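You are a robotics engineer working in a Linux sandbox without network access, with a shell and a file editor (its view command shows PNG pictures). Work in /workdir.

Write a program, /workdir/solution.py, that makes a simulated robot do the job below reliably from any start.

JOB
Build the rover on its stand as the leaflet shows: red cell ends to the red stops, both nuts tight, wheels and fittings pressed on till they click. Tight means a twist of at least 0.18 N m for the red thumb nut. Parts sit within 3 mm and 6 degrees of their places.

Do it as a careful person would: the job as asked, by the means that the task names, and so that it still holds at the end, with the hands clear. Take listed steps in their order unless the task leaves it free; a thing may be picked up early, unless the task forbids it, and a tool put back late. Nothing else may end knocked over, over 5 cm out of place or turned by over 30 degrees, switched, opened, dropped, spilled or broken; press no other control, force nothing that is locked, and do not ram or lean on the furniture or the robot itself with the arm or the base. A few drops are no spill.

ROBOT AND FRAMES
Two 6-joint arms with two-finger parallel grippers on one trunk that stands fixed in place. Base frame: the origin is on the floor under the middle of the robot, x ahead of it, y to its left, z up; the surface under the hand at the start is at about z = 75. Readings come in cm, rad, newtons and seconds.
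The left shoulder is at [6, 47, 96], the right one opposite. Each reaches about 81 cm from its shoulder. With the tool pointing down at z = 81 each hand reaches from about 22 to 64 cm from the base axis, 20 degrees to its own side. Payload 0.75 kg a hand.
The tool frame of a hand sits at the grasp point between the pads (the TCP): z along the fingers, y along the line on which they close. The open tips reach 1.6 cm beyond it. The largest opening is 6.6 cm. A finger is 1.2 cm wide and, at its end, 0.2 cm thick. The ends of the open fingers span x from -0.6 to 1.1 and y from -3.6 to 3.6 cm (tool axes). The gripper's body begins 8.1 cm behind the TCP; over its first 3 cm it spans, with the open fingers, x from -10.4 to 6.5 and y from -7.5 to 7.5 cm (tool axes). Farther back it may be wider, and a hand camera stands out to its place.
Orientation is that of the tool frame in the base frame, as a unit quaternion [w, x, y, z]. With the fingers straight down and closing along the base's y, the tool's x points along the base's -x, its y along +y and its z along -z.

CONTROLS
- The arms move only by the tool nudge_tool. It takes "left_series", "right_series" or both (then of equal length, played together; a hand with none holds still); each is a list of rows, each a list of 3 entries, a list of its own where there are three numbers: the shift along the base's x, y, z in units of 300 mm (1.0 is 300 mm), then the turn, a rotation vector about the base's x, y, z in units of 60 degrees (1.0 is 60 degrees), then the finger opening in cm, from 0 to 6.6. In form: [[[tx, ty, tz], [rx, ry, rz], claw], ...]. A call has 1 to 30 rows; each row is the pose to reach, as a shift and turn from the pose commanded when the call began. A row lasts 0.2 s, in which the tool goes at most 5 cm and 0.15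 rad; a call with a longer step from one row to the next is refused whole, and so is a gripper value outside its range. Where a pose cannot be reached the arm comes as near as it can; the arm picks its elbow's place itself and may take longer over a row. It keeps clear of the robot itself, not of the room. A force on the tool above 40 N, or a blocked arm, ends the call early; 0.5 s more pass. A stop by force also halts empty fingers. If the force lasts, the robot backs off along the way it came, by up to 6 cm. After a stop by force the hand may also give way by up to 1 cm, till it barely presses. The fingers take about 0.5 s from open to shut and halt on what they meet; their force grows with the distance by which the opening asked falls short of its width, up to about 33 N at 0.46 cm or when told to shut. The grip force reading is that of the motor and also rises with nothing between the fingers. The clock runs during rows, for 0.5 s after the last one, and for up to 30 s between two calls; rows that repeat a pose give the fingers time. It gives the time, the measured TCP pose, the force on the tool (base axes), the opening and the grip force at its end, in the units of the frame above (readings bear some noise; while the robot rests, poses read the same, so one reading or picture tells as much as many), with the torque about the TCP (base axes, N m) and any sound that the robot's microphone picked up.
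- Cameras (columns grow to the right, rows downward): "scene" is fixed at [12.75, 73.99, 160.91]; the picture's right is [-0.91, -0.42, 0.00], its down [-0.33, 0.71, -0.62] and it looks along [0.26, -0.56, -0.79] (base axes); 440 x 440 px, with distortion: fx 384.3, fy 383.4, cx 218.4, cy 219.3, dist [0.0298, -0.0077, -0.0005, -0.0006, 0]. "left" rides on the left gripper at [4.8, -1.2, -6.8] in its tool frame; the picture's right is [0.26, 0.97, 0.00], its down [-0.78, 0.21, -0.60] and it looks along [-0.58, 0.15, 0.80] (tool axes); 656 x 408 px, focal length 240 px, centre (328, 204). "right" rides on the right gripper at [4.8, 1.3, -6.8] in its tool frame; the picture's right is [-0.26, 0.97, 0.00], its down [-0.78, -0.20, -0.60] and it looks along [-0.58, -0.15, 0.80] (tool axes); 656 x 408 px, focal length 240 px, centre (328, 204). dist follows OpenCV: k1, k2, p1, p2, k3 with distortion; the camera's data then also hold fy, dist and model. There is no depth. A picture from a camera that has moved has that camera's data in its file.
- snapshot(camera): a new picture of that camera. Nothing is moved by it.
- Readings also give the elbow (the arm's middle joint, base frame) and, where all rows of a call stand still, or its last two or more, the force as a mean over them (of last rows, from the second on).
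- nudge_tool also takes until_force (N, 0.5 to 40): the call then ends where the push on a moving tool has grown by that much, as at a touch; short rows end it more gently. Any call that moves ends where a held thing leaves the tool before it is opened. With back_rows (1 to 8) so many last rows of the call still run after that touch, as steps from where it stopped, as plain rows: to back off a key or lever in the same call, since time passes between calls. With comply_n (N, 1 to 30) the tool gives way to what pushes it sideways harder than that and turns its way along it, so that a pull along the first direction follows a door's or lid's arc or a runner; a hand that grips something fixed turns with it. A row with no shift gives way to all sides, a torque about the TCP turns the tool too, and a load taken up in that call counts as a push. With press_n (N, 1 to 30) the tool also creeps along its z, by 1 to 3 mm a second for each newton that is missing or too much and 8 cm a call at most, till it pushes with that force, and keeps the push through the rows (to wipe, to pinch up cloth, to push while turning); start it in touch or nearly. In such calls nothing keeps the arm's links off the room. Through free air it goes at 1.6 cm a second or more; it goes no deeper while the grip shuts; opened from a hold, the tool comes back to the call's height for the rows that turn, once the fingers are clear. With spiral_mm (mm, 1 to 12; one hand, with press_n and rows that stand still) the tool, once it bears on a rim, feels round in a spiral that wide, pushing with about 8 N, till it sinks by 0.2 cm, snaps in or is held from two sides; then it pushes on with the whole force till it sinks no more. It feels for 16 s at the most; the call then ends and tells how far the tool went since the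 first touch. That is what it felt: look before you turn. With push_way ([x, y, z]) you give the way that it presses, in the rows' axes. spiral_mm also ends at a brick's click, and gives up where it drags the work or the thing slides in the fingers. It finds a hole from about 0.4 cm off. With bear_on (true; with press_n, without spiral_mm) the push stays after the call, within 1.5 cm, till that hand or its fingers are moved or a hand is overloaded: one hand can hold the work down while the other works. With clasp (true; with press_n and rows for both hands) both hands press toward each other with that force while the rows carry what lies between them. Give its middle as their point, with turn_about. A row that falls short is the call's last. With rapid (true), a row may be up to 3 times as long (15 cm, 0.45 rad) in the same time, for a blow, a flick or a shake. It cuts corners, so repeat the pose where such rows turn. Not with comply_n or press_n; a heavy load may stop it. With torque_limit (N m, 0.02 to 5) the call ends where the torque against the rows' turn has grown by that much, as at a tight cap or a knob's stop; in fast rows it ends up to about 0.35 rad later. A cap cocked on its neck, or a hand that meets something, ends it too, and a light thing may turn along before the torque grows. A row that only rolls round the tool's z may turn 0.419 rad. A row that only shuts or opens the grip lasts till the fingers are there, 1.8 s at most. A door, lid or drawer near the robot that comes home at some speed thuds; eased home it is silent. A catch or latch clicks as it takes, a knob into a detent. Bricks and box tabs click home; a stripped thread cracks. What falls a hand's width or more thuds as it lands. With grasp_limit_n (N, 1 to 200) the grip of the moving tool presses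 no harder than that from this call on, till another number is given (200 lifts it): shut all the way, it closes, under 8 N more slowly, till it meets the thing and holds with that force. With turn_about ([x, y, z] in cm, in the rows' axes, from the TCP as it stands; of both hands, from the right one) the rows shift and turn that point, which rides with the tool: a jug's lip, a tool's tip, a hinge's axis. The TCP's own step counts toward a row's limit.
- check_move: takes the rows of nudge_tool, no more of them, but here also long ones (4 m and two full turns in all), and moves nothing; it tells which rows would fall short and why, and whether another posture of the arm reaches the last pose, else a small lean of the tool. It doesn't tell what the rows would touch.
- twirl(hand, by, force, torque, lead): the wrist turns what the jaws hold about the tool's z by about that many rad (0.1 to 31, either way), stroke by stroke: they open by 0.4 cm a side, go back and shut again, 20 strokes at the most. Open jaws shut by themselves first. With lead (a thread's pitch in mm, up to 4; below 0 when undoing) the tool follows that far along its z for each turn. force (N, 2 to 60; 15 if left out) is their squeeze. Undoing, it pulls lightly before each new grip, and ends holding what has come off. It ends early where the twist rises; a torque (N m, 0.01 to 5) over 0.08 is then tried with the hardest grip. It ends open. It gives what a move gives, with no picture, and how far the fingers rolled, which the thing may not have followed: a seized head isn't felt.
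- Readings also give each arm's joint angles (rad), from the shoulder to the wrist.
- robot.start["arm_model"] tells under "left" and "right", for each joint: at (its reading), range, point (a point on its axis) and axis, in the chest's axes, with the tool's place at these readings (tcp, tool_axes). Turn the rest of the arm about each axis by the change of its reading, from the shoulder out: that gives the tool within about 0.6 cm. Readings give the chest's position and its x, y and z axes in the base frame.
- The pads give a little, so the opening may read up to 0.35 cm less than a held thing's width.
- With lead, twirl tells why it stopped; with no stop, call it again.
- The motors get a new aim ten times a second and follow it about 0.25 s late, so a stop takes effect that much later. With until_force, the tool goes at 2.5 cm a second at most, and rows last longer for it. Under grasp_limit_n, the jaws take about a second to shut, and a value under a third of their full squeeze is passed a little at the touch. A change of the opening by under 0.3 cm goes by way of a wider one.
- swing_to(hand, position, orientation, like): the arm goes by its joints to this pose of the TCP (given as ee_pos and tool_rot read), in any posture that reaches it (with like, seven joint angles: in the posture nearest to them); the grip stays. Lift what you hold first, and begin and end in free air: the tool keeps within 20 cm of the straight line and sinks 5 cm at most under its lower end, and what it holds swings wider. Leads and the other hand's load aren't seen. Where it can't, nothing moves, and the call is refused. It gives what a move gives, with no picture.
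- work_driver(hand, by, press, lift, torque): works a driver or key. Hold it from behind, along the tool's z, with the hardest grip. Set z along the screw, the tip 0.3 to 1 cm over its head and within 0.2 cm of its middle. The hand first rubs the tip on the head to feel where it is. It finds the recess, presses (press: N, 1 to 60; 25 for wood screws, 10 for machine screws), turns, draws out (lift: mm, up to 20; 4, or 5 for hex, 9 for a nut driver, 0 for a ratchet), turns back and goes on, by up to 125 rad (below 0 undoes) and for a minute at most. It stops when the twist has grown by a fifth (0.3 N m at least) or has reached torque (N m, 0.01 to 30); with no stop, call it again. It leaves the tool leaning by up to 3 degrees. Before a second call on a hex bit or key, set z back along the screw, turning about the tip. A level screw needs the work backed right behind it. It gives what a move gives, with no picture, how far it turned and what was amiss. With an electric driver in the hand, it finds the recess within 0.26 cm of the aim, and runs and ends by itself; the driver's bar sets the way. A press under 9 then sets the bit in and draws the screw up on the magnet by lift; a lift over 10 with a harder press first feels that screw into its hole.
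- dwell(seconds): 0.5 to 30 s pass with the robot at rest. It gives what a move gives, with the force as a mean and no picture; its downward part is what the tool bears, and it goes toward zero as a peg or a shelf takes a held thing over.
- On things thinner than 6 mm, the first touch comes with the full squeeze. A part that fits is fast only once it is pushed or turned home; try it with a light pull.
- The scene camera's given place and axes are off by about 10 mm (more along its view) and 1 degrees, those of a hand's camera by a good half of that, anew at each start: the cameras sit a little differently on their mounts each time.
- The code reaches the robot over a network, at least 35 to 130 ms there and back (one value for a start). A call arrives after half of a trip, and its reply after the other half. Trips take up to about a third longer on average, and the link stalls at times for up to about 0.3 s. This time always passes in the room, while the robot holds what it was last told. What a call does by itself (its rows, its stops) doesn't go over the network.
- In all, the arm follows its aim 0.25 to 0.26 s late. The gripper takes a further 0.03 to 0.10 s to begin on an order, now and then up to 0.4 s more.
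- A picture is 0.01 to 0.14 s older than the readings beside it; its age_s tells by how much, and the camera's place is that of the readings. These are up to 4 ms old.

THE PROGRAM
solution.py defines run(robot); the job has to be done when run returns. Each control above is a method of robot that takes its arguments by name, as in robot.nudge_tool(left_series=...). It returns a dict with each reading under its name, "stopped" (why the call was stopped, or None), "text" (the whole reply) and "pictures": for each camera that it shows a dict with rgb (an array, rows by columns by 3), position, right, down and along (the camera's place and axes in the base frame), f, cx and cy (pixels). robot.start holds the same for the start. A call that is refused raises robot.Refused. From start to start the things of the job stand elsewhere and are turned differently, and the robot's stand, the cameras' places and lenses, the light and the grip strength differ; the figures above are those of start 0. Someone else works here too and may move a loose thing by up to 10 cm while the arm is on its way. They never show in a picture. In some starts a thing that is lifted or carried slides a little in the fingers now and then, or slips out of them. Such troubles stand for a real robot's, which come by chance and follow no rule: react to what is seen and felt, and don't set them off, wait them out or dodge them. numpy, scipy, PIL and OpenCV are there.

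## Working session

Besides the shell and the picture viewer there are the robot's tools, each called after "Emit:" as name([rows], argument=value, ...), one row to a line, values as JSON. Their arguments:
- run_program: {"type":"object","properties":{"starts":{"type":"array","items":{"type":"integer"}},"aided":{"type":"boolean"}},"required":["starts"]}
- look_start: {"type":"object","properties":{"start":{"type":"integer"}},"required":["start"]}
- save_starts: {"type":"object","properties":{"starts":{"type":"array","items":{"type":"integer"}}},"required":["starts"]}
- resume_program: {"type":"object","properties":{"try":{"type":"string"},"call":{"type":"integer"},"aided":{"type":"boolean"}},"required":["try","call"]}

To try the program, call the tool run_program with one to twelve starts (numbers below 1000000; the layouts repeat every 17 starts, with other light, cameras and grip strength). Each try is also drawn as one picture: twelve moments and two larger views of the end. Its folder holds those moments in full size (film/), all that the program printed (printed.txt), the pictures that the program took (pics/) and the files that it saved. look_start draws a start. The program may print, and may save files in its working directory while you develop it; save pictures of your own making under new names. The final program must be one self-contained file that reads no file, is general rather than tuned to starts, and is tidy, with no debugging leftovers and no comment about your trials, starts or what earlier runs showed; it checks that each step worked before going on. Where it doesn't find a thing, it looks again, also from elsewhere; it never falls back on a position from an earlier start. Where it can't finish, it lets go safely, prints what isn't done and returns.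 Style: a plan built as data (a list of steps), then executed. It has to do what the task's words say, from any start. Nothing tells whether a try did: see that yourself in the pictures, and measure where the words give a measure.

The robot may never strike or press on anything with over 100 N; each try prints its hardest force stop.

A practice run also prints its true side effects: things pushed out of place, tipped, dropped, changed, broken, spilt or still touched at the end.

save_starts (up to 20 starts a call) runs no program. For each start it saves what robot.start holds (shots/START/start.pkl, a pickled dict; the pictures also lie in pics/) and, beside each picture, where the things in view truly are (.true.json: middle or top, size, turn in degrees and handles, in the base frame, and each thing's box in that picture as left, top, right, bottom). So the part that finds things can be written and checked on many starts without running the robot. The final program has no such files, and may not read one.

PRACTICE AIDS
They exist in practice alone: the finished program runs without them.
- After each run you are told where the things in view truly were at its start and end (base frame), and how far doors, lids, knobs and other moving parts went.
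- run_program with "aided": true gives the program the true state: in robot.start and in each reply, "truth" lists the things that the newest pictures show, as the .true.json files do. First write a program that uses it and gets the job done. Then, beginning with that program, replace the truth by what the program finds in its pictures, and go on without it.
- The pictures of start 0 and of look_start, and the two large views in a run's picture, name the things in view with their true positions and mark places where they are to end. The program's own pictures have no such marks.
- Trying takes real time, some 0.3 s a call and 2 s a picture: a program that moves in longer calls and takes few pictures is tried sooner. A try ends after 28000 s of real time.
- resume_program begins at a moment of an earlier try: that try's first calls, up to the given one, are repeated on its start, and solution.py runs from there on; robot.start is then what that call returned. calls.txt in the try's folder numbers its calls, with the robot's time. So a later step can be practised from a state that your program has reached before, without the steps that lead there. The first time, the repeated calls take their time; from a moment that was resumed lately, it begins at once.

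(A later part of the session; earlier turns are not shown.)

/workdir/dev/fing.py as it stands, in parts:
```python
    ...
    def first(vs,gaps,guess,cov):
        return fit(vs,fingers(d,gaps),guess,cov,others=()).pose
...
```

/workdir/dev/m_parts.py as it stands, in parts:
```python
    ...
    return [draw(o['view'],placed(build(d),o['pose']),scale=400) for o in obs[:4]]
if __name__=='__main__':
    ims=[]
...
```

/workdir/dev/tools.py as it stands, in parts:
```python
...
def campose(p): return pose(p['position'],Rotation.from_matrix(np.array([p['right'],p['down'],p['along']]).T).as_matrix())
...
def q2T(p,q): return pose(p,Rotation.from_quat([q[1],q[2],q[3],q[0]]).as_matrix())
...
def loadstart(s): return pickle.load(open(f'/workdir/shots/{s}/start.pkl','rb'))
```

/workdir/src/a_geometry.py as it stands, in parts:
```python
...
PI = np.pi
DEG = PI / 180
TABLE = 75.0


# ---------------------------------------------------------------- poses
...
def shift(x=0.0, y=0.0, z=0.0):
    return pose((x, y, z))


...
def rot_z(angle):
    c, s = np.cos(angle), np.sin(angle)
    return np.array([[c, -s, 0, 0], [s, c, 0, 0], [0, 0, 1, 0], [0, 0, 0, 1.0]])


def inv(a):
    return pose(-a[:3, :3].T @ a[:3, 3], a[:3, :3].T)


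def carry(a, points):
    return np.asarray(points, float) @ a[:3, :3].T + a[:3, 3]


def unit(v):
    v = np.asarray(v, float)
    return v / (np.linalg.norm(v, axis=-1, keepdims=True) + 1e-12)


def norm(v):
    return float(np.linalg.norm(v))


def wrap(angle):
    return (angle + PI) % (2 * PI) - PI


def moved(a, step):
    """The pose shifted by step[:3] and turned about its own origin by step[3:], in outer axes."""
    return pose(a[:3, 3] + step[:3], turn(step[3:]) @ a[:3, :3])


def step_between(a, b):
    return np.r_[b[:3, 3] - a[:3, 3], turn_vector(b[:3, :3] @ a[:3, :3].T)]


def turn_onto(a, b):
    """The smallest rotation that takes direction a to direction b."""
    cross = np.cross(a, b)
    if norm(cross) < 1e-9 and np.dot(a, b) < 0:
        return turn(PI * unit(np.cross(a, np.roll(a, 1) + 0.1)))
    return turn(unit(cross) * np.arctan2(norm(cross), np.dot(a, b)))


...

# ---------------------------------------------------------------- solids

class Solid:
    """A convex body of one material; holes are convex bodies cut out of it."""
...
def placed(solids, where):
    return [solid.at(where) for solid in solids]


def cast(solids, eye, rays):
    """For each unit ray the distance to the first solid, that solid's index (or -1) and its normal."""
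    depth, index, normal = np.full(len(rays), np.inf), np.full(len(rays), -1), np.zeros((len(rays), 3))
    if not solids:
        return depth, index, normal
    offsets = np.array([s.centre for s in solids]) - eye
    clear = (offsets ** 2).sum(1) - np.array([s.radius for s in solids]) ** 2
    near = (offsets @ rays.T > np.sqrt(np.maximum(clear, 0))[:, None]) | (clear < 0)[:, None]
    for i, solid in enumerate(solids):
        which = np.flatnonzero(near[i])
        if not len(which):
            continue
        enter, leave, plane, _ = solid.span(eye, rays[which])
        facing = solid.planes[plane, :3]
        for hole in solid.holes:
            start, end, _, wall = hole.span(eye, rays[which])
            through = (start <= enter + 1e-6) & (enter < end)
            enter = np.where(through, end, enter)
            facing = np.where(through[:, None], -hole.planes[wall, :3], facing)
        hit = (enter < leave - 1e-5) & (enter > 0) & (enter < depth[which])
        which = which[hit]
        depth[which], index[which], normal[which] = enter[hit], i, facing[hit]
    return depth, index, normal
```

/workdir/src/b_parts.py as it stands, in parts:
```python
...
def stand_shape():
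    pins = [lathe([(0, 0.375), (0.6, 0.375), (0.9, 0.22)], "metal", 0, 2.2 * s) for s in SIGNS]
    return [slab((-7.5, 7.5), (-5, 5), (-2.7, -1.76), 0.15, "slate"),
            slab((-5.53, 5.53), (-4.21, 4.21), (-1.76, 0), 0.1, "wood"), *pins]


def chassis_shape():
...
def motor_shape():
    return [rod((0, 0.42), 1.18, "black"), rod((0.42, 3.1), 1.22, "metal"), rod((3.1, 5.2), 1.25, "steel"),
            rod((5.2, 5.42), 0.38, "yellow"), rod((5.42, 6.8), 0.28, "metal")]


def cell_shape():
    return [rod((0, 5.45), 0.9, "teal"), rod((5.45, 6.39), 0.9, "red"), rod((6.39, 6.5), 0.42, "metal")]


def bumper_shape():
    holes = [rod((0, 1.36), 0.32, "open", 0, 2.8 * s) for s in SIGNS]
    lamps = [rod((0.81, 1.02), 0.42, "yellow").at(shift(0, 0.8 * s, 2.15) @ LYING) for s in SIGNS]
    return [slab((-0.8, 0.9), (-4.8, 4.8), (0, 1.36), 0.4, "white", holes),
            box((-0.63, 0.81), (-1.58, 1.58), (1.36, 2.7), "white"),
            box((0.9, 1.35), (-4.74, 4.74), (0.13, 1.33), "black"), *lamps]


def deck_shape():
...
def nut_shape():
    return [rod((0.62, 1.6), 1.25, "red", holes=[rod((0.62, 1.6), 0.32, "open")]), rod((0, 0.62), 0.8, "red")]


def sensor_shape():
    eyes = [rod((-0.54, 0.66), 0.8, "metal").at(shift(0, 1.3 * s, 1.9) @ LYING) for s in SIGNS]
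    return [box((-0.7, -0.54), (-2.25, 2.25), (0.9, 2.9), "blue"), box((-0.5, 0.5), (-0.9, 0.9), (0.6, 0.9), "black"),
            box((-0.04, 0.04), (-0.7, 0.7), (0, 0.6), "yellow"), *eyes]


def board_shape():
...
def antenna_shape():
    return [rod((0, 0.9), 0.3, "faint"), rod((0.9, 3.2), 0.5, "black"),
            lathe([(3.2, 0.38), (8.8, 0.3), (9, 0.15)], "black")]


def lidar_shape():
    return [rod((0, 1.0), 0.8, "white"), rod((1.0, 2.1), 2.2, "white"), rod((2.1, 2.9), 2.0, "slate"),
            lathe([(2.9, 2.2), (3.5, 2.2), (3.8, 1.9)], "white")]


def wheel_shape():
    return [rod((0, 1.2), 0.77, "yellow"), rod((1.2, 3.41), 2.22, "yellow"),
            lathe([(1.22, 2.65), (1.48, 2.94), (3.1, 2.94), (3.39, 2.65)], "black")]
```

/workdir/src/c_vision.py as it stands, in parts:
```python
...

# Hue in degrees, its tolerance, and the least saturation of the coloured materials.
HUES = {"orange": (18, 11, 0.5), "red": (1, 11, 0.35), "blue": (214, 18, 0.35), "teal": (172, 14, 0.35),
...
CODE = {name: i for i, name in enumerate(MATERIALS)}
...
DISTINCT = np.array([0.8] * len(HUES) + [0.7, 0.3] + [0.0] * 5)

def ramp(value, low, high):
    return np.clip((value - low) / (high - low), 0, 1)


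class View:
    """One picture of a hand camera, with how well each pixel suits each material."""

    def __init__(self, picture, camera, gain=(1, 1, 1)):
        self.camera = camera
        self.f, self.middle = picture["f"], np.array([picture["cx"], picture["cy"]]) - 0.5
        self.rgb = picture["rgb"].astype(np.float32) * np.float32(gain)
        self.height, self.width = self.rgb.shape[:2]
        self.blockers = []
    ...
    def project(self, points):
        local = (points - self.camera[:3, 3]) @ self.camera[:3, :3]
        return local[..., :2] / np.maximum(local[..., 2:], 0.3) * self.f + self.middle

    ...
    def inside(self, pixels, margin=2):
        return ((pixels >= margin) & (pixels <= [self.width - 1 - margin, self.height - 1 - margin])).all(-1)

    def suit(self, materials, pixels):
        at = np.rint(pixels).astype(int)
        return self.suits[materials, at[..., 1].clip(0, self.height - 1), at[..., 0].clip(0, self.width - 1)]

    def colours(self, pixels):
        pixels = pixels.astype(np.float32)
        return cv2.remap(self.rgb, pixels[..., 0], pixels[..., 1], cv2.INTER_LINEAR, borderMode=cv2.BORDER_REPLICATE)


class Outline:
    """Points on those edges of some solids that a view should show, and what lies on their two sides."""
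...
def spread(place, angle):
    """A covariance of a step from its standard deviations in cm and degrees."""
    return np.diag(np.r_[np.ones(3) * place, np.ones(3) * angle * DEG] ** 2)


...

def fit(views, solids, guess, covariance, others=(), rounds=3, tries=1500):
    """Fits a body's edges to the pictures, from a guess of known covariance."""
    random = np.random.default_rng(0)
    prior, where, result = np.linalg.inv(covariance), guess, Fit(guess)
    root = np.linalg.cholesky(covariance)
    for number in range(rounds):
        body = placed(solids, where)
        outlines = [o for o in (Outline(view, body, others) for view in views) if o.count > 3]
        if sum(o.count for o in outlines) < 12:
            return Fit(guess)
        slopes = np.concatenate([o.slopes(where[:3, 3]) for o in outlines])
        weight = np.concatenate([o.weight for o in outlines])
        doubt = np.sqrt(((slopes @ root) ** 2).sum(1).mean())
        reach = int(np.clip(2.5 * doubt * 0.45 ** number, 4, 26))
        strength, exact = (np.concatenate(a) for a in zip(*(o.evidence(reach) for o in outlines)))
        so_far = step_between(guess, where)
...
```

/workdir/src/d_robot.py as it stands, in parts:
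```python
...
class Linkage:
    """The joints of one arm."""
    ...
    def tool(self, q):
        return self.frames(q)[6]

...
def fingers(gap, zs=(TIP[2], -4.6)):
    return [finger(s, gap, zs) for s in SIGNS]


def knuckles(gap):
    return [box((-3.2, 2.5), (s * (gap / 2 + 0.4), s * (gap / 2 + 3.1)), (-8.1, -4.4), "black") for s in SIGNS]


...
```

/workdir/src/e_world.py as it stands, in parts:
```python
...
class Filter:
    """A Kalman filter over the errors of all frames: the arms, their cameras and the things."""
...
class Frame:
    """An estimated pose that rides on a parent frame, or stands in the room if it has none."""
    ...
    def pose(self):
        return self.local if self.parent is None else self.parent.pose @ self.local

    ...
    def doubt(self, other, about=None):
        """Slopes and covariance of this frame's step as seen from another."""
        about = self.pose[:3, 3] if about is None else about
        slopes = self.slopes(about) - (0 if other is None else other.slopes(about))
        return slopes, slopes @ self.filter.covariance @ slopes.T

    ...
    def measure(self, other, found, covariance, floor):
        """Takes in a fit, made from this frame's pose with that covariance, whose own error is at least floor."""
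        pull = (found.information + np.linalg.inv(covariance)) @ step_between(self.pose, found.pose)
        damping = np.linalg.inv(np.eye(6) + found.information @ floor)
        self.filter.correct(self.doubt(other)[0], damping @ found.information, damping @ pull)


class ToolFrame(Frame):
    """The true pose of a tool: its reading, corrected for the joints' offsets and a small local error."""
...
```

View /workdir/v.png

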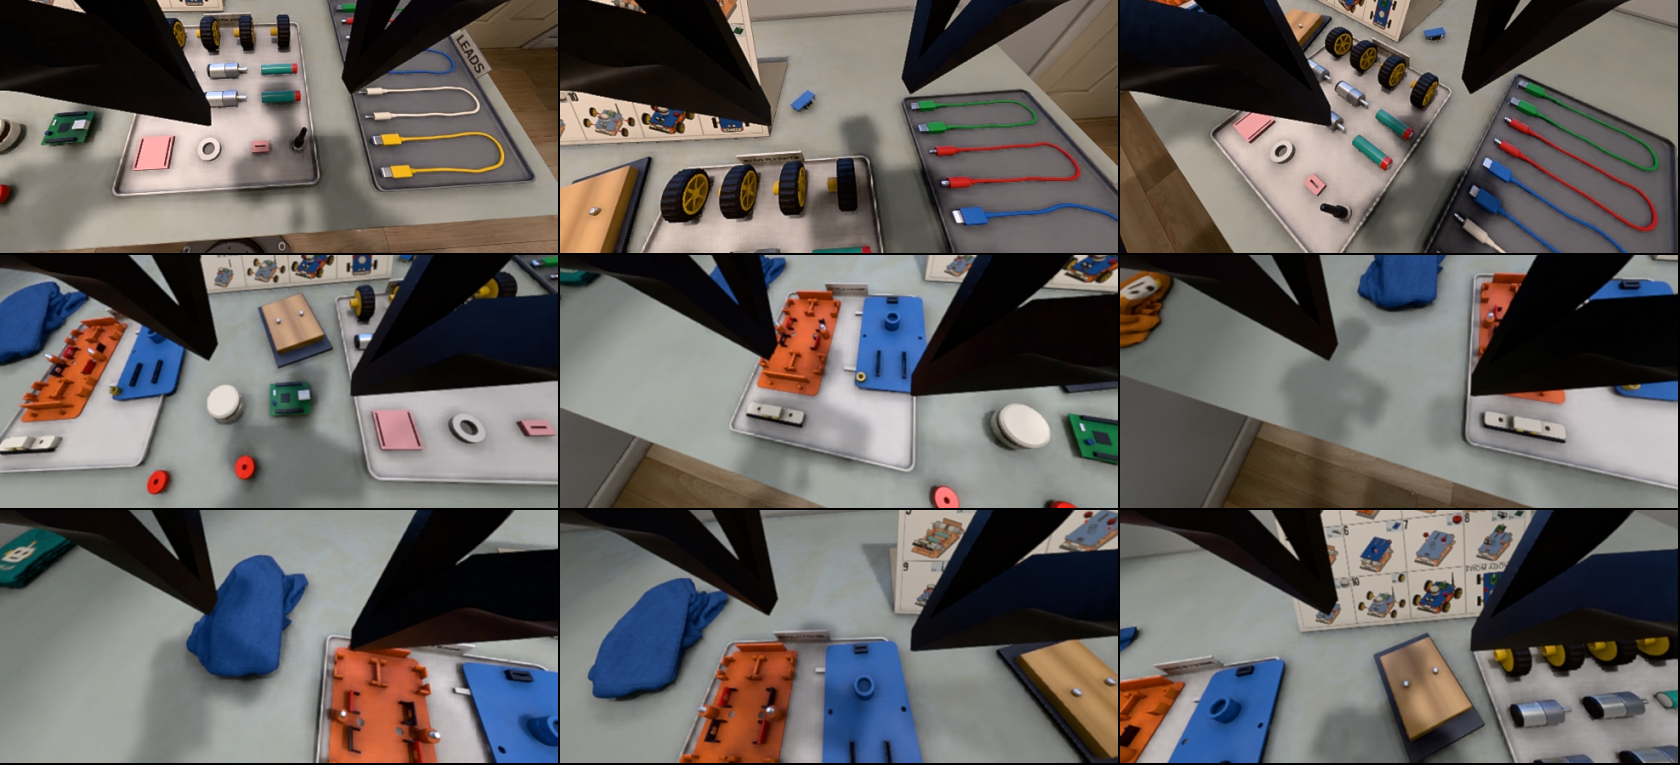

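```bash
cd /workdir && cat > /tmp/a.py <<'E'
exec(open('/workdir/dev/tools.py').read())
np.set_printoptions(precision=4)
L=pickle.load(open('runs/007_start2/log.pkl','rb'))
print(np.std([l[3]['right_joint angles'] for l in L[10:]],0),np.std([l[3]['right_tool_rot'] for l in L[10:]],0),np.std([l[3]['right_ee_pos'] for l in L[10:]],0))
L=pickle.load(open('runs/006_start2/log.pkl','rb'))
print(L[0][3]['pictures']['left']['position'],L[0][3]['pictures']['left']['right'],list(L[0][3]), list(L[0][3]['pictures']['left']))
k=Linkage('left'); A=[];B=[];C=[]
for n,side,r,s in L:
    if side!='left': continue
    q=np.delete(r[side+'_joint angles'],2); T=q2T(r[side+'_ee_pos'],r[side+'_tool_rot']); c=campose(s['pictures'][side])
    A.append(inv(k.tool(q))@c); B.append(inv(T)@c); C.append(inv(T)@k.tool(q))
for M in (A,B,C): print(np.std([step_between(M[0],m) for m in M],0)/[.1,.1,.1,DEG,DEG,DEG])
print(np.mean([step_between(np.eye(4),m) for m in C],0)/[.1,.1,.1,DEG,DEG,DEG])
E
python /tmp/a.py
```

```text
[0.     0.0003 0.     0.     0.     0.     0.    ] [0.0005 0.     0.     0.0004] [0.0045 0.0036 0.0149]
[44.29 54.28 94.01] [-0.2544  0.9671  0.0117] ['stopped', 'text', 'taken', 'truth', 'pictures'] ['position', 'right', 'down', 'along', 'f', 'cx', 'cy', 'age_s', 'rgb']
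[0.5278 0.3041 0.3198 0.0561 0.0646 0.0892]
[0.4249 0.2134 0.2655 0.0659 0.0606 0.0777]
[0.2995 0.247  0.3041 0.0705 0.0729 0.0742]
[-0.0038 -0.0556 -0.0918  0.0168  0.0238  0.0329]
```

```bash
cd /workdir && python - <<'E'
s=open('src/a_geometry.py').read()
s=s.replace('''def cast(solids, eye, rays):''','''def thinned(points, spacing):
    """Indices of one point in each cube of a grid."""
    return np.sort(np.unique(np.floor(points / spacing + 0.37), axis=0, return_index=True)[1])


def skin(solids, spacing):
    """Points all over the outside of some solids, edges first, with their normals and materials."""
    random, found = np.random.default_rng(0), []
    for i, solid in enumerate(solids):
        hull = ConvexHull(solid.corners)
        faces = solid.corners[hull.simplices]
        areas = np.linalg.norm(np.cross(faces[:, 1] - faces[:, 0], faces[:, 2] - faces[:, 0]), axis=1) / 2
        face = random.choice(len(faces), int(5 * areas.sum() / spacing ** 2) + 20, p=areas / areas.sum())
        shares = random.dirichlet(np.ones(3), len(face))
        on_edge = np.arange(len(face)) % 3 == 0
        shares[on_edge] = random.dirichlet(np.full(3, 0.08), on_edge.sum())
        points = np.einsum("nk,nkj->nj", shares, faces[face])
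        keep = np.ones(len(points), bool)
        for other in solid.holes + solids[:i] + solids[i + 1:]:
            keep &= other.distance(points) > 0.005
        found.append(np.c_[points, hull.equations[face, :3], np.full(len(face), CODE[solid.material]), on_edge][keep])
    found = np.concatenate(found)
    found = found[np.argsort(-found[:, 7], kind="stable")]
    return found[:, :3], found[:, 3:6], found[:, 6].astype(int)


def cast(solids, eye, rays):''')
open('src/a_geometry.py','w').write(s)
s=open('src/b_parts.py').read()
s+='''

class Kind:
    """A sort of thing. Its key material draws the eye; downs are the sides it can lie on, the usual one first."""

    def __init__(self, name, solids, key, downs, is_round=False, raised=0.2):
        self.name, self.solids, self.key, self.round, self.raised = name, solids, CODE[key], is_round, raised
        corners = np.concatenate([solid.corners for solid in solids])
        self.low, self.high = corners.min(0), corners.max(0)
        self.middle, self.size = (self.low + self.high) / 2, norm(self.high - self.low) / 2
        self.points, self.normals, self.materials = skin(solids, max(0.3, self.size / 28))
        self.fine, self.coarse = (self.points[thinned(self.points, spacing)] for spacing in (0.4, 1.3))
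        self.rests = []
        for down in downs:
            lying = pose(axes=turn_onto(unit(down), [0, 0, -1]))
            self.rests.append(shift(z=-carry(lying, corners)[:, 2].min()) @ lying)


UNDER, OVER, FRONT, BACK, FLANK = (0, 0, -1), (0, 0, 1), (1, 0, 0), (-1, 0, 0), (0, 1, 0)
STAND = Kind("stand", stand_shape(), "wood", [UNDER], raised=0)
CHASSIS = Kind("chassis", chassis_shape(), "orange", [UNDER, OVER])
MOTOR = Kind("motor", motor_shape(), "black", [FRONT, UNDER], True)
CELL = Kind("cell", cell_shape(), "teal", [FRONT, UNDER], True)
BUMPER = Kind("bumper", bumper_shape(), "black", [UNDER, BACK, FRONT, OVER])
DECK = Kind("deck", deck_shape(), "blue", [UNDER, OVER], raised=0.9)
NUT = Kind("nut", nut_shape(), "red", [UNDER, OVER, FRONT], True)
SENSOR = Kind("sensor", sensor_shape(), "blue", [FRONT, BACK, OVER, FLANK])
BOARD = Kind("board", board_shape(), "green", [UNDER, OVER])
ANTENNA = Kind("antenna", antenna_shape(), "black", [UNDER, FRONT], True)
LIDAR = Kind("lidar", lidar_shape(), "white", [UNDER, OVER, FRONT], True)
WHEEL = Kind("wheel", wheel_shape(), "black", [FRONT, OVER, (0.5, 0, -1)], True)
'''
open('src/b_parts.py','w').write(s)
# materials must be defined before the parts
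s=open('src/c_vision.py').read()
i=s.index("# Hue in degrees"); j=s.index("def ramp(")
mat=s[i:j]; s=s[:i]+s[j:]; k=s.index("def ramp("); l=s.index("class View"); rmp=s[k:l]; s=s[:k]+s[l:]
open('src/c_vision.py','w').write(s)
a=open('src/a_geometry.py').read()
a=a.replace("def wrap(angle):",rmp+"def wrap(angle):").replace("# ---------------------------------------------------------------- solids\n\n","# ---------------------------------------------------------------- solids\n\n"+mat)
open('src/a_geometry.py','w').write(a)
s=open('src/c_vision.py').read()
s+='''

def filling(view, kind, where, others=()):
    """How well the picture's colours suit a thing at some pose, and what share of it is in sight."""
    some = thinned(kind.points, kind.size / 11)
    points, materials = carry(where, kind.points[some]), kind.materials[some]
    eye = view.camera[:3, 3]
    facing = ((kind.normals[some] @ where[:3, :3].T) * unit(eye - points)).sum(1) > 0.2
    points, materials = points[facing], materials[facing]
    pixels, rays, distance = view.project(points), unit(points - eye), np.linalg.norm(points - eye, axis=1)
    outer = cast(placed(kind.solids, where), eye, rays)[0] > distance - 0.05
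    seen = outer & view.inside(pixels) & (rays @ view.camera[:3, 2] > 0.3)
    seen &= cast(list(others) + view.blockers, eye, rays)[0] > distance - 0.05
    suits, materials = view.suit(materials[seen], pixels[seen]), materials[seen]
    shares = [(suits[materials == m].mean(), np.sqrt((materials == m).sum())) for m in np.unique(materials)
              if m < CODE["metal"]]
    fill = sum(a * b for a, b in shares) / sum(b for _, b in shares) if shares else 0.5
    return fill, seen.sum() / max(outer.sum(), 1)


def scan(view, kind, rest, wanted, most):
    """Poses at which the picture's colours suggest a thing lying in a given way; wanted says where to seek."""
    points, normals = carry(rest, kind.points), kind.normals @ rest[:3, :3].T
    points[:, 2] += TABLE + kind.raised
    body = placed(kind.solids, shift(z=TABLE + kind.raised) @ rest)
    open_to_sky = np.zeros(len(points), bool)
    for eye in np.array([(0, 0, 140), (40, 0, 115), (-40, 0, 115), (0, 40, 115), (0, -40, 115)], float):
        open_to_sky |= cast(body, eye, unit(points - eye))[0] > np.linalg.norm(points - eye, axis=1) - 0.05
    random, chosen, weights = np.random.default_rng(0), [], []
    for material in np.unique(kind.materials[kind.materials < CODE["faint"]]):
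        own = np.flatnonzero((kind.materials == material) & open_to_sky)
        count = min(len(own), 30 if material == kind.key else 12)
        chosen += list(random.choice(own, count, replace=False))
        weights += [(0.3 if material >= CODE["white"] else 1) * min(1, len(own) / 25) / max(count, 1)] * count
    keyed = np.flatnonzero((kind.materials == kind.key) & open_to_sky & (normals[:, 2] > -0.1))
    offsets = points[keyed] - points[keyed].mean(0)
    anchor = points[keyed[np.argmin(np.linalg.norm(offsets, axis=1) - 2 * normals[keyed, 2])]]
    angles = np.arange(16) * PI / 8
    ways = np.c_[np.cos(angles), np.sin(angles), 0 * angles]
    halo = points[keyed[np.argmax(offsets @ ways.T, 0)]] + (0.9 + 0.08 * kind.size) * ways
    probes = (np.r_[points[chosen], halo] - anchor * [1, 1, 0]).astype(np.float32)
    materials, count = np.r_[kind.materials[chosen], np.full(16, kind.key)], len(chosen)

    upright = kind.round and abs(rest[2, 2]) > 0.99
    pitch = np.clip(kind.size / 12, 0.33, 0.9)
    cells = np.stack(np.meshgrid(np.arange(*AREA[0], pitch), np.arange(*AREA[1], pitch), anchor[2]), -1).reshape(-1, 3)
    pixels, eye = view.project(cells), view.camera[:3, 3]
    cells = cells[view.inside(pixels) & (view.suit(kind.key, pixels) > 0.4) & ~view.hidden(pixels)
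                  & (np.linalg.norm(cells - eye, axis=1) < 52) & ((cells - eye) @ view.camera[:3, 2] > 3)]
    cells = (cells[wanted(cells)] * [1, 1, 0]).astype(np.float32)
    if not len(cells):
        return []
    yaws = np.zeros(1) if upright else np.arange(0, 2 * PI, (10 if kind.size > 4.5 else 15) * DEG)
    scores = np.zeros((len(yaws), len(cells)))
    for k, yaw in enumerate(yaws):
        axes = rot_z(yaw)[:3, :3]
        pixels = view.project(cells[:, None] + probes @ axes.T.astype(np.float32))
        known = view.inside(pixels) & ~view.hidden(pixels)
        suits = np.where(known, view.suit(materials, pixels), 0.4)
        facing = np.array(weights) * (unit(eye - cells - [0, 0, anchor[2]]) @ (normals[chosen] @ axes.T).T > 0.15)
        scores[k] = (suits[:, :count] * facing).sum(1) / (facing.sum(1) + 1e-6)
        scores[k] -= DISTINCT[kind.key] * suits[:, count:].mean(1)
    found = []
    while len(found) < most and scores.max() > 0.35:
        k, i = np.unravel_index(scores.argmax(), scores.shape)
        found.append(pose(cells[i]) @ rot_z(yaws[k]) @ shift(-anchor[0], -anchor[1], TABLE + kind.raised) @ rest)
        near = np.linalg.norm(cells - cells[i], axis=1) < 0.6 * kind.size
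        scores[np.ix_(np.abs(wrap(yaws - yaws[k])) < 100 * DEG, near)] = 0
    return found
'''
s=s.replace('''    def colours(self, pixels):''','''    def block(self, solids):
        """Notes the hand's own parts, which hide some of the picture."""
        self.blockers = solids
        coarse = np.stack(np.meshgrid(np.arange(0, self.width, 4), np.arange(0, self.height, 4)), -1)
        mask = cast(solids, self.camera[:3, 3], self.rays(coarse.reshape(-1, 2)))[1] >= 0
        self.mask = cv2.dilate(mask.reshape(coarse.shape[:2]).astype(np.uint8), np.ones((3, 3), np.uint8)) > 0

    def hidden(self, pixels):
        at = (pixels / 4 + 0.5).astype(int)
        return self.mask[at[..., 1].clip(0, self.mask.shape[0] - 1), at[..., 0].clip(0, self.mask.shape[1] - 1)]

    def colours(self, pixels):''')
open('src/c_vision.py','w').write(s)
a=open('src/a_geometry.py').read()
a=a.replace("TABLE = 75.0\n","TABLE = 75.0\nAREA = (20, 80), (-50, 92)\n")
open('src/a_geometry.py','w').write(a)
s=open('src/e_world.py').read()
s+='''

class Thing(Frame):
    def __init__(self, estimator, kind, where, covariance):
        super().__init__(estimator, None, where, covariance)
        self.kind, self.sightings, self.fitted = kind, 0, False

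    @property
    def middle(self):
        return carry(self.pose, self.kind.middle)

    def solids(self):
        return placed(self.kind.solids, self.pose)


class Eye:
    """A hand's tool frame and the camera that rides on it."""

    MOUNT = spread([0.35, 0.3, 0.6], 0.45)

    def __init__(self, estimator, side, reply):
        self.side, self.linkage = side, Linkage(side)
        self.tool = ToolFrame(estimator, self.linkage)
        self.take(reply)
        picture = reply["pictures"][side]
        axes = Rotation.from_matrix(np.array([picture[k] for k in ("right", "down", "along")]).T).as_matrix()
        self.lens = Frame(estimator, self.tool, inv(self.tool.read) @ pose(picture["position"], axes), self.MOUNT)
        self.gain = np.ones(3)

    def take(self, reply):
        self.tool.take(np.delete(reply[self.side + "_joint angles"], 2), reply[self.side + "_ee_pos"])
        self.gap = reply[self.side + "_finger_gap"]

    def aim(self, view):
        """Gives a view the newest estimate of where it was taken from."""
        view.camera = self.lens.pose
        view.blockers = placed(fingers(self.gap) + knuckles(self.gap), self.tool.pose)

    def view(self, picture):
        view = View(picture, self.lens.pose, self.gain)
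        self.aim(view)
        view.block(view.blockers)
        return view

    def calibrate(self, view):
        """Finds the camera's place on the hand from the outline of the fingers."""
        view.camera, view.blockers = self.lens.pose, []
        tool = self.tool.pose
        covariance = 1.5 * self.tool.doubt(self.lens)[1] + spread(0.03, 0.1)
        ends = fingers(self.gap, (TIP[2], -2.2))
        found = max((fit([view], ends, moved(tool, np.linalg.cholesky(covariance) @ offset), covariance, rounds=4,
                         riders=fingers(self.gap, (-2.2, -6)))
                     for offset in np.random.default_rng(0).normal(size=(4, 6)) * [[0], [.7], [.7], [.7]]),
                    key=lambda f: f.score)
        if found.score > 0.62:
            self.tool.measure(self.lens, found, covariance, spread([0.04, 0.03, 0.08], 0.4))
        self.aim(view)
        view.block(view.blockers)
        return found.score
'''
open('src/e_world.py','w').write(s)
s=open('src/c_vision.py').read()
s=s.replace('''def fit(views, solids, guess, covariance, others=(), rounds=3, tries=1500):
    """Fits a body's edges to the pictures, from a guess of known covariance."""''','''def fit(views, solids, guess, covariance, others=(), rounds=3, tries=1500, riders=()):
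    """Fits a body's edges to the pictures, from a guess of known covariance; others and riders may hide them."""''')
s=s.replace("(Outline(view, body, others) for view in views)","(Outline(view, body, [*others, *placed(riders, where)]) for view in views)")
open('src/c_vision.py','w').write(s)
E
cat > dev/survey_test.py <<'E'
exec(open('/workdir/dev/tools.py').read())
STARTS=[17,18,20,21,22,23,24,25,27,28,31,33]
def truth(s):
    T={}
    for f in glob.glob(f'/workdir/shots/{s}/pics/*.true.json')+glob.glob(f'/workdir/shots/{s-17}/pics/*.true.json'):
        for t in json.load(open(f))['things']: T[(t['name'],tuple(np.round(np.array(t['centre'][:2])/1.5)))]=t
    return list(T.values())
def replay(s):
    F=Filter(); st=loadstart(s); eyes={k:Eye(F,k,st) for k in ('left','right')}; L=pickle.load(open(f'/workdir/runs/010_start{s}/log.pkl','rb'))
    return F,eyes,L
if __name__=='__main__':
    for s in STARTS:
        F,eyes,L=replay(s); sc=[]; t=time.time()
        for side,r,p in L:
            e=eyes[side]; e.take(r); sc.append(e.calibrate(e.view(p)))
        print(s,np.array(sc),'%.1fs'%(time.time()-t),eyes['left'].lens.local[:3,3],np.sqrt(np.diag(F.covariance)[eyes['left'].lens.slot]).round(3))
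E
python dev/survey_test.py
```

```text
17 [0.92 0.94 0.97 0.96 0.97 0.96 0.9  0.98 0.85] 0.6s [ 4.55 -1.22 -6.97] [0.03 0.03 0.04 0.   0.   0.  ]
18 [0.93 0.96 0.9  0.97 0.91 0.96 0.92 0.91 0.95] 0.6s [ 4.23 -1.33 -6.49] [0.02 0.03 0.04 0.   0.   0.  ]
20 [0.92 0.94 0.93 0.91 0.93 0.97 0.95 0.91 0.91] 0.6s [ 4.33 -1.41 -6.3 ] [0.02 0.03 0.04 0.   0.   0.  ]
21 [0.92 0.9  0.95 0.94 0.95 0.95 0.94 0.95 0.84] 0.6s [ 5.19 -1.77 -6.59] [0.03 0.03 0.04 0.   0.   0.  ]
22 [0.95 0.85 0.92 0.96 0.94 0.96 0.98 0.97 0.92] 0.6s [ 5.47 -2.17 -7.22] [0.03 0.03 0.04 0.   0.   0.  ]
23 [0.96 0.97 0.97 0.98 0.97 0.95 0.97 0.97 0.93] 0.7s [ 5.33 -1.97 -7.92] [0.03 0.03 0.04 0.   0.   0.  ]
24 [0.94 0.97 0.9  0.97 0.98 0.95 0.92 0.99 0.79] 0.7s [ 4.7  -1.45 -7.27] [0.03 0.03 0.04 0.   0.   0.  ]
25 [0.88 0.96 0.91 0.9  0.98 0.96 0.84 0.96 0.81] 0.7s [ 4.86 -1.4  -6.2 ] [0.02 0.03 0.04 0.   0.   0.  ]
27 [0.97 0.98 0.91 0.93 0.92 0.96 0.96 0.91 0.91] 0.7s [ 3.62 -1.73 -6.22] [0.02 0.03 0.03 0.   0.   0.  ]
28 [0.95 0.97 0.9  0.92 0.97 0.95 0.98 0.97 0.87] 0.6s [ 5.01 -1.34 -6.29] [0.02 0.03 0.04 0.   0.   0.  ]
31 [0.98 0.97 0.95 0.93 0.93 0.92 0.92 0.95 0.89] 0.6s [ 3.91 -0.94 -6.31] [0.02 0.03 0.03 0.   0.   0.  ]
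33 [0.92 0.97 0.94 0.94 0.88 0.95 0.95 0.97 0.81] 0.6s [ 4.83 -0.99 -7.59] [0.03 0.03 0.04 0.   0.   0.  ]
```

```bash
cd /workdir; ls; wc -l src/*.py dev/*.py; cat src/a_geometry.py
```

```text
dev
g
leaf0.png
leaf1.png
leaf2.png
pics
runs
sc_a.png
sc_b.png
shots
solution.py
src
start0
sv
v.png
v2.png
  239 src/a_geometry.py
  131 src/b_parts.py
  261 src/c_vision.py
   81 src/d_robot.py
  184 src/e_world.py
   37 dev/armerr.py
   54 dev/base0.py
   10 dev/crop.py
    6 dev/dry.py
   44 dev/fing.py
   13 dev/geo.py
   32 dev/m_chassis.py
   61 dev/m_parts.py
   14 dev/mont.py
   16 dev/survey_test.py
   13 dev/sv.py
   83 dev/tools.py
   11 dev/zoom.py
 1290 total
"""Builds the toy rover on its stand with two arms and their hand cameras.

Lengths are in cm and angles in rad; poses are 4 x 4 matrices.
"""
import itertools

import cv2
import numpy as np
from scipy.spatial import ConvexHull
from scipy.spatial.transform import Rotation

cv2.setNumThreads(1)
PI = np.pi
DEG = PI / 180
TABLE = 75.0
AREA = (20, 80), (-50, 92)


# ---------------------------------------------------------------- poses

def turn(vector):
    return cv2.Rodrigues(np.array(vector, float))[0]


def turn_vector(matrix):
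    return Rotation.from_matrix(matrix).as_rotvec()


def pose(place=(0, 0, 0), axes=None):
    out = np.eye(4)
    out[:3, 3] = place
    if axes is not None:
        out[:3, :3] = axes
    return out


def shift(x=0.0, y=0.0, z=0.0):
    return pose((x, y, z))


def rot_x(angle):
    c, s = np.cos(angle), np.sin(angle)
    return np.array([[1, 0, 0, 0], [0, c, -s, 0], [0, s, c, 0], [0, 0, 0, 1.0]])


def rot_y(angle):
    c, s = np.cos(angle), np.sin(angle)
    return np.array([[c, 0, s, 0], [0, 1, 0, 0], [-s, 0, c, 0], [0, 0, 0, 1.0]])


def rot_z(angle):
    c, s = np.cos(angle), np.sin(angle)
    return np.array([[c, -s, 0, 0], [s, c, 0, 0], [0, 0, 1, 0], [0, 0, 0, 1.0]])


def inv(a):
    return pose(-a[:3, :3].T @ a[:3, 3], a[:3, :3].T)


def carry(a, points):
    return np.asarray(points, float) @ a[:3, :3].T + a[:3, 3]


def unit(v):
    v = np.asarray(v, float)
    return v / (np.linalg.norm(v, axis=-1, keepdims=True) + 1e-12)


def norm(v):
    return float(np.linalg.norm(v))


def ramp(value, low, high):
    return np.clip((value - low) / (high - low), 0, 1)


def wrap(angle):
    return (angle + PI) % (2 * PI) - PI


def moved(a, step):
    """The pose shifted by step[:3] and turned about its own origin by step[3:], in outer axes."""
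    return pose(a[:3, 3] + step[:3], turn(step[3:]) @ a[:3, :3])


def step_between(a, b):
    return np.r_[b[:3, 3] - a[:3, 3], turn_vector(b[:3, :3] @ a[:3, :3].T)]


def turn_onto(a, b):
    """The smallest rotation that takes direction a to direction b."""
    cross = np.cross(a, b)
    if norm(cross) < 1e-9 and np.dot(a, b) < 0:
        return turn(PI * unit(np.cross(a, np.roll(a, 1) + 0.1)))
    return turn(unit(cross) * np.arctan2(norm(cross), np.dot(a, b)))


def heading(a):
    return float(np.arctan2(a[1, 0], a[0, 0]))


# ---------------------------------------------------------------- solids

# Hue in degrees, its tolerance, and the least saturation of the coloured materials.
HUES = {"orange": (18, 11, 0.5), "red": (1, 11, 0.35), "blue": (214, 18, 0.35), "teal": (172, 14, 0.35),
        "green": (138, 25, 0.25), "yellow": (44, 11, 0.4), "wood": (33, 10, 0.3)}
MATERIALS = list(HUES) + ["black", "slate", "white", "metal", "steel", "faint", "open"]
CODE = {name: i for i, name in enumerate(MATERIALS)}
OPEN = CODE["open"]
# How surely a material differs from whatever lies behind it.
DISTINCT = np.array([0.8] * len(HUES) + [0.7, 0.3] + [0.0] * 5)


class Solid:
    """A convex body of one material; holes are convex bodies cut out of it."""

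    def __init__(self, corners, material, holes=()):
        self.corners = np.array(corners, float)
        self.material = material
        self.holes = list(holes)
        hull = ConvexHull(self.corners)
        same = np.abs(hull.equations[:, None] - hull.equations[None]).max(2) < 1e-6
        first, face = np.unique(same.argmax(1), return_inverse=True)
        self.planes = hull.equations[first]
        edges = [(*np.delete(hull.simplices[i], k), face[i], face[j])
                 for i, row in enumerate(hull.neighbors) for k, j in enumerate(row)
                 if j > i and face[i] != face[j]]
        self.edges = np.array(edges)
        self.sharp = (self.planes[self.edges[:, 2], :3] * self.planes[self.edges[:, 3], :3]).sum(1) < 0.8
        self.centre = (self.corners.min(0) + self.corners.max(0)) / 2
        self.radius = np.linalg.norm(self.corners - self.centre, axis=1).max()

    def at(self, where):
        out = object.__new__(Solid)
        out.__dict__.update(self.__dict__)
        out.corners, out.centre = carry(where, self.corners), carry(where, self.centre)
        normals = self.planes[:, :3] @ where[:3, :3].T
        out.planes = np.c_[normals, self.planes[:, 3] - normals @ where[:3, 3]]
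        out.holes = [hole.at(where) for hole in self.holes]
        return out

    def span(self, eye, rays):
        """Where rays enter and leave, and through which planes."""
        slope = rays @ self.planes[:, :3].T
        reach = -(self.planes[:, :3] @ eye + self.planes[:, 3]) / np.where(slope == 0, 1e-12, slope)
        enter, leave = np.where(slope < 0, reach, -np.inf), np.where(slope >= 0, reach, np.inf)
        return enter.max(1), leave.min(1), enter.argmax(1), leave.argmin(1)

    def distance(self, points):
        """A lower bound of the distance to points; negative inside."""
        return (points @ self.planes[:, :3].T + self.planes[:, 3]).max(-1)

    def outlines(self, eye, cut=False):
        """End points of the sharp edges and of the contours seen from the eye."""
        facing = self.planes[:, :3] @ eye + self.planes[:, 3] > 0
        a, b = facing[self.edges[:, 2]], facing[self.edges[:, 3]]
        keep = self.sharp if cut else (self.sharp & (a | b)) | (a != b)
        return self.corners[self.edges[keep, :2]]


def box(xs, ys, zs, material, holes=()):
    return Solid(list(itertools.product(xs, ys, zs)), material, holes)


def lathe(profile, material, x=0.0, y=0.0, holes=()):
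    """A round body about a line along z, from (height, radius) pairs."""
    count = 24 if max(r for _, r in profile) > 0.58 else 12
    angles = (np.arange(count) + 0.5) * 2 * PI / count
    grow = 1 + (PI / count) ** 2 / 3
    return Solid([(x + grow * r * np.cos(a), y + grow * r * np.sin(a), z) for z, r in profile for a in angles],
                 material, holes)


def rod(zs, radius, material, x=0.0, y=0.0, holes=()):
    return lathe([(z, radius) for z in zs], material, x, y, holes)


def slab(xs, ys, zs, corner, material, holes=()):
    """A plate with rounded corners."""
    middles = [(xs[1] - corner, ys[1] - corner), (xs[0] + corner, ys[1] - corner),
               (xs[0] + corner, ys[0] + corner), (xs[1] - corner, ys[0] + corner)]
    return Solid([(x + corner * np.cos(a), y + corner * np.sin(a), z)
                  for k, (x, y) in enumerate(middles) for a in (k + np.arange(5) / 4) * PI / 2 for z in zs],
                 material, holes)


def placed(solids, where):
    return [solid.at(where) for solid in solids]


def thinned(points, spacing):
    """Indices of one point in each cube of a grid."""
    return np.sort(np.unique(np.floor(points / spacing + 0.37), axis=0, return_index=True)[1])


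def skin(solids, spacing):
    """Points all over the outside of some solids, edges first, with their normals and materials."""
    random, found = np.random.default_rng(0), []
    for i, solid in enumerate(solids):
        hull = ConvexHull(solid.corners)
        faces = solid.corners[hull.simplices]
        areas = np.linalg.norm(np.cross(faces[:, 1] - faces[:, 0], faces[:, 2] - faces[:, 0]), axis=1) / 2
        face = random.choice(len(faces), int(5 * areas.sum() / spacing ** 2) + 20, p=areas / areas.sum())
        shares = random.dirichlet(np.ones(3), len(face))
        on_edge = np.arange(len(face)) % 3 == 0
        shares[on_edge] = random.dirichlet(np.full(3, 0.08), on_edge.sum())
        points = np.einsum("nk,nkj->nj", shares, faces[face])
        keep = np.ones(len(points), bool)
        for other in solid.holes + solids[:i] + solids[i + 1:]:
            keep &= other.distance(points) > 0.005
        found.append(np.c_[points, hull.equations[face, :3], np.full(len(face), CODE[solid.material]), on_edge][keep])
    found = np.concatenate(found)
    found = found[np.argsort(-found[:, 7], kind="stable")]
    return found[:, :3], found[:, 3:6], found[:, 6].astype(int)


def cast(solids, eye, rays):
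    """For each unit ray the distance to the first solid, that solid's index (or -1) and its normal."""
    depth, index, normal = np.full(len(rays), np.inf), np.full(len(rays), -1), np.zeros((len(rays), 3))
    if not solids:
        return depth, index, normal
    offsets = np.array([s.centre for s in solids]) - eye
    clear = (offsets ** 2).sum(1) - np.array([s.radius for s in solids]) ** 2
    near = (offsets @ rays.T > np.sqrt(np.maximum(clear, 0))[:, None]) | (clear < 0)[:, None]
    for i, solid in enumerate(solids):
        which = np.flatnonzero(near[i])
        if not len(which):
            continue
        enter, leave, plane, _ = solid.span(eye, rays[which])
        facing = solid.planes[plane, :3]
        for hole in solid.holes:
            start, end, _, wall = hole.span(eye, rays[which])
            through = (start <= enter + 1e-6) & (enter < end)
            enter = np.where(through, end, enter)
            facing = np.where(through[:, None], -hole.planes[wall, :3], facing)
        hit = (enter < leave - 1e-5) & (enter > 0) & (enter < depth[which])
        which = which[hit]
        depth[which], index[which], normal[which] = enter[hit], i, facing[hit]
    return depth, index, normal
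```

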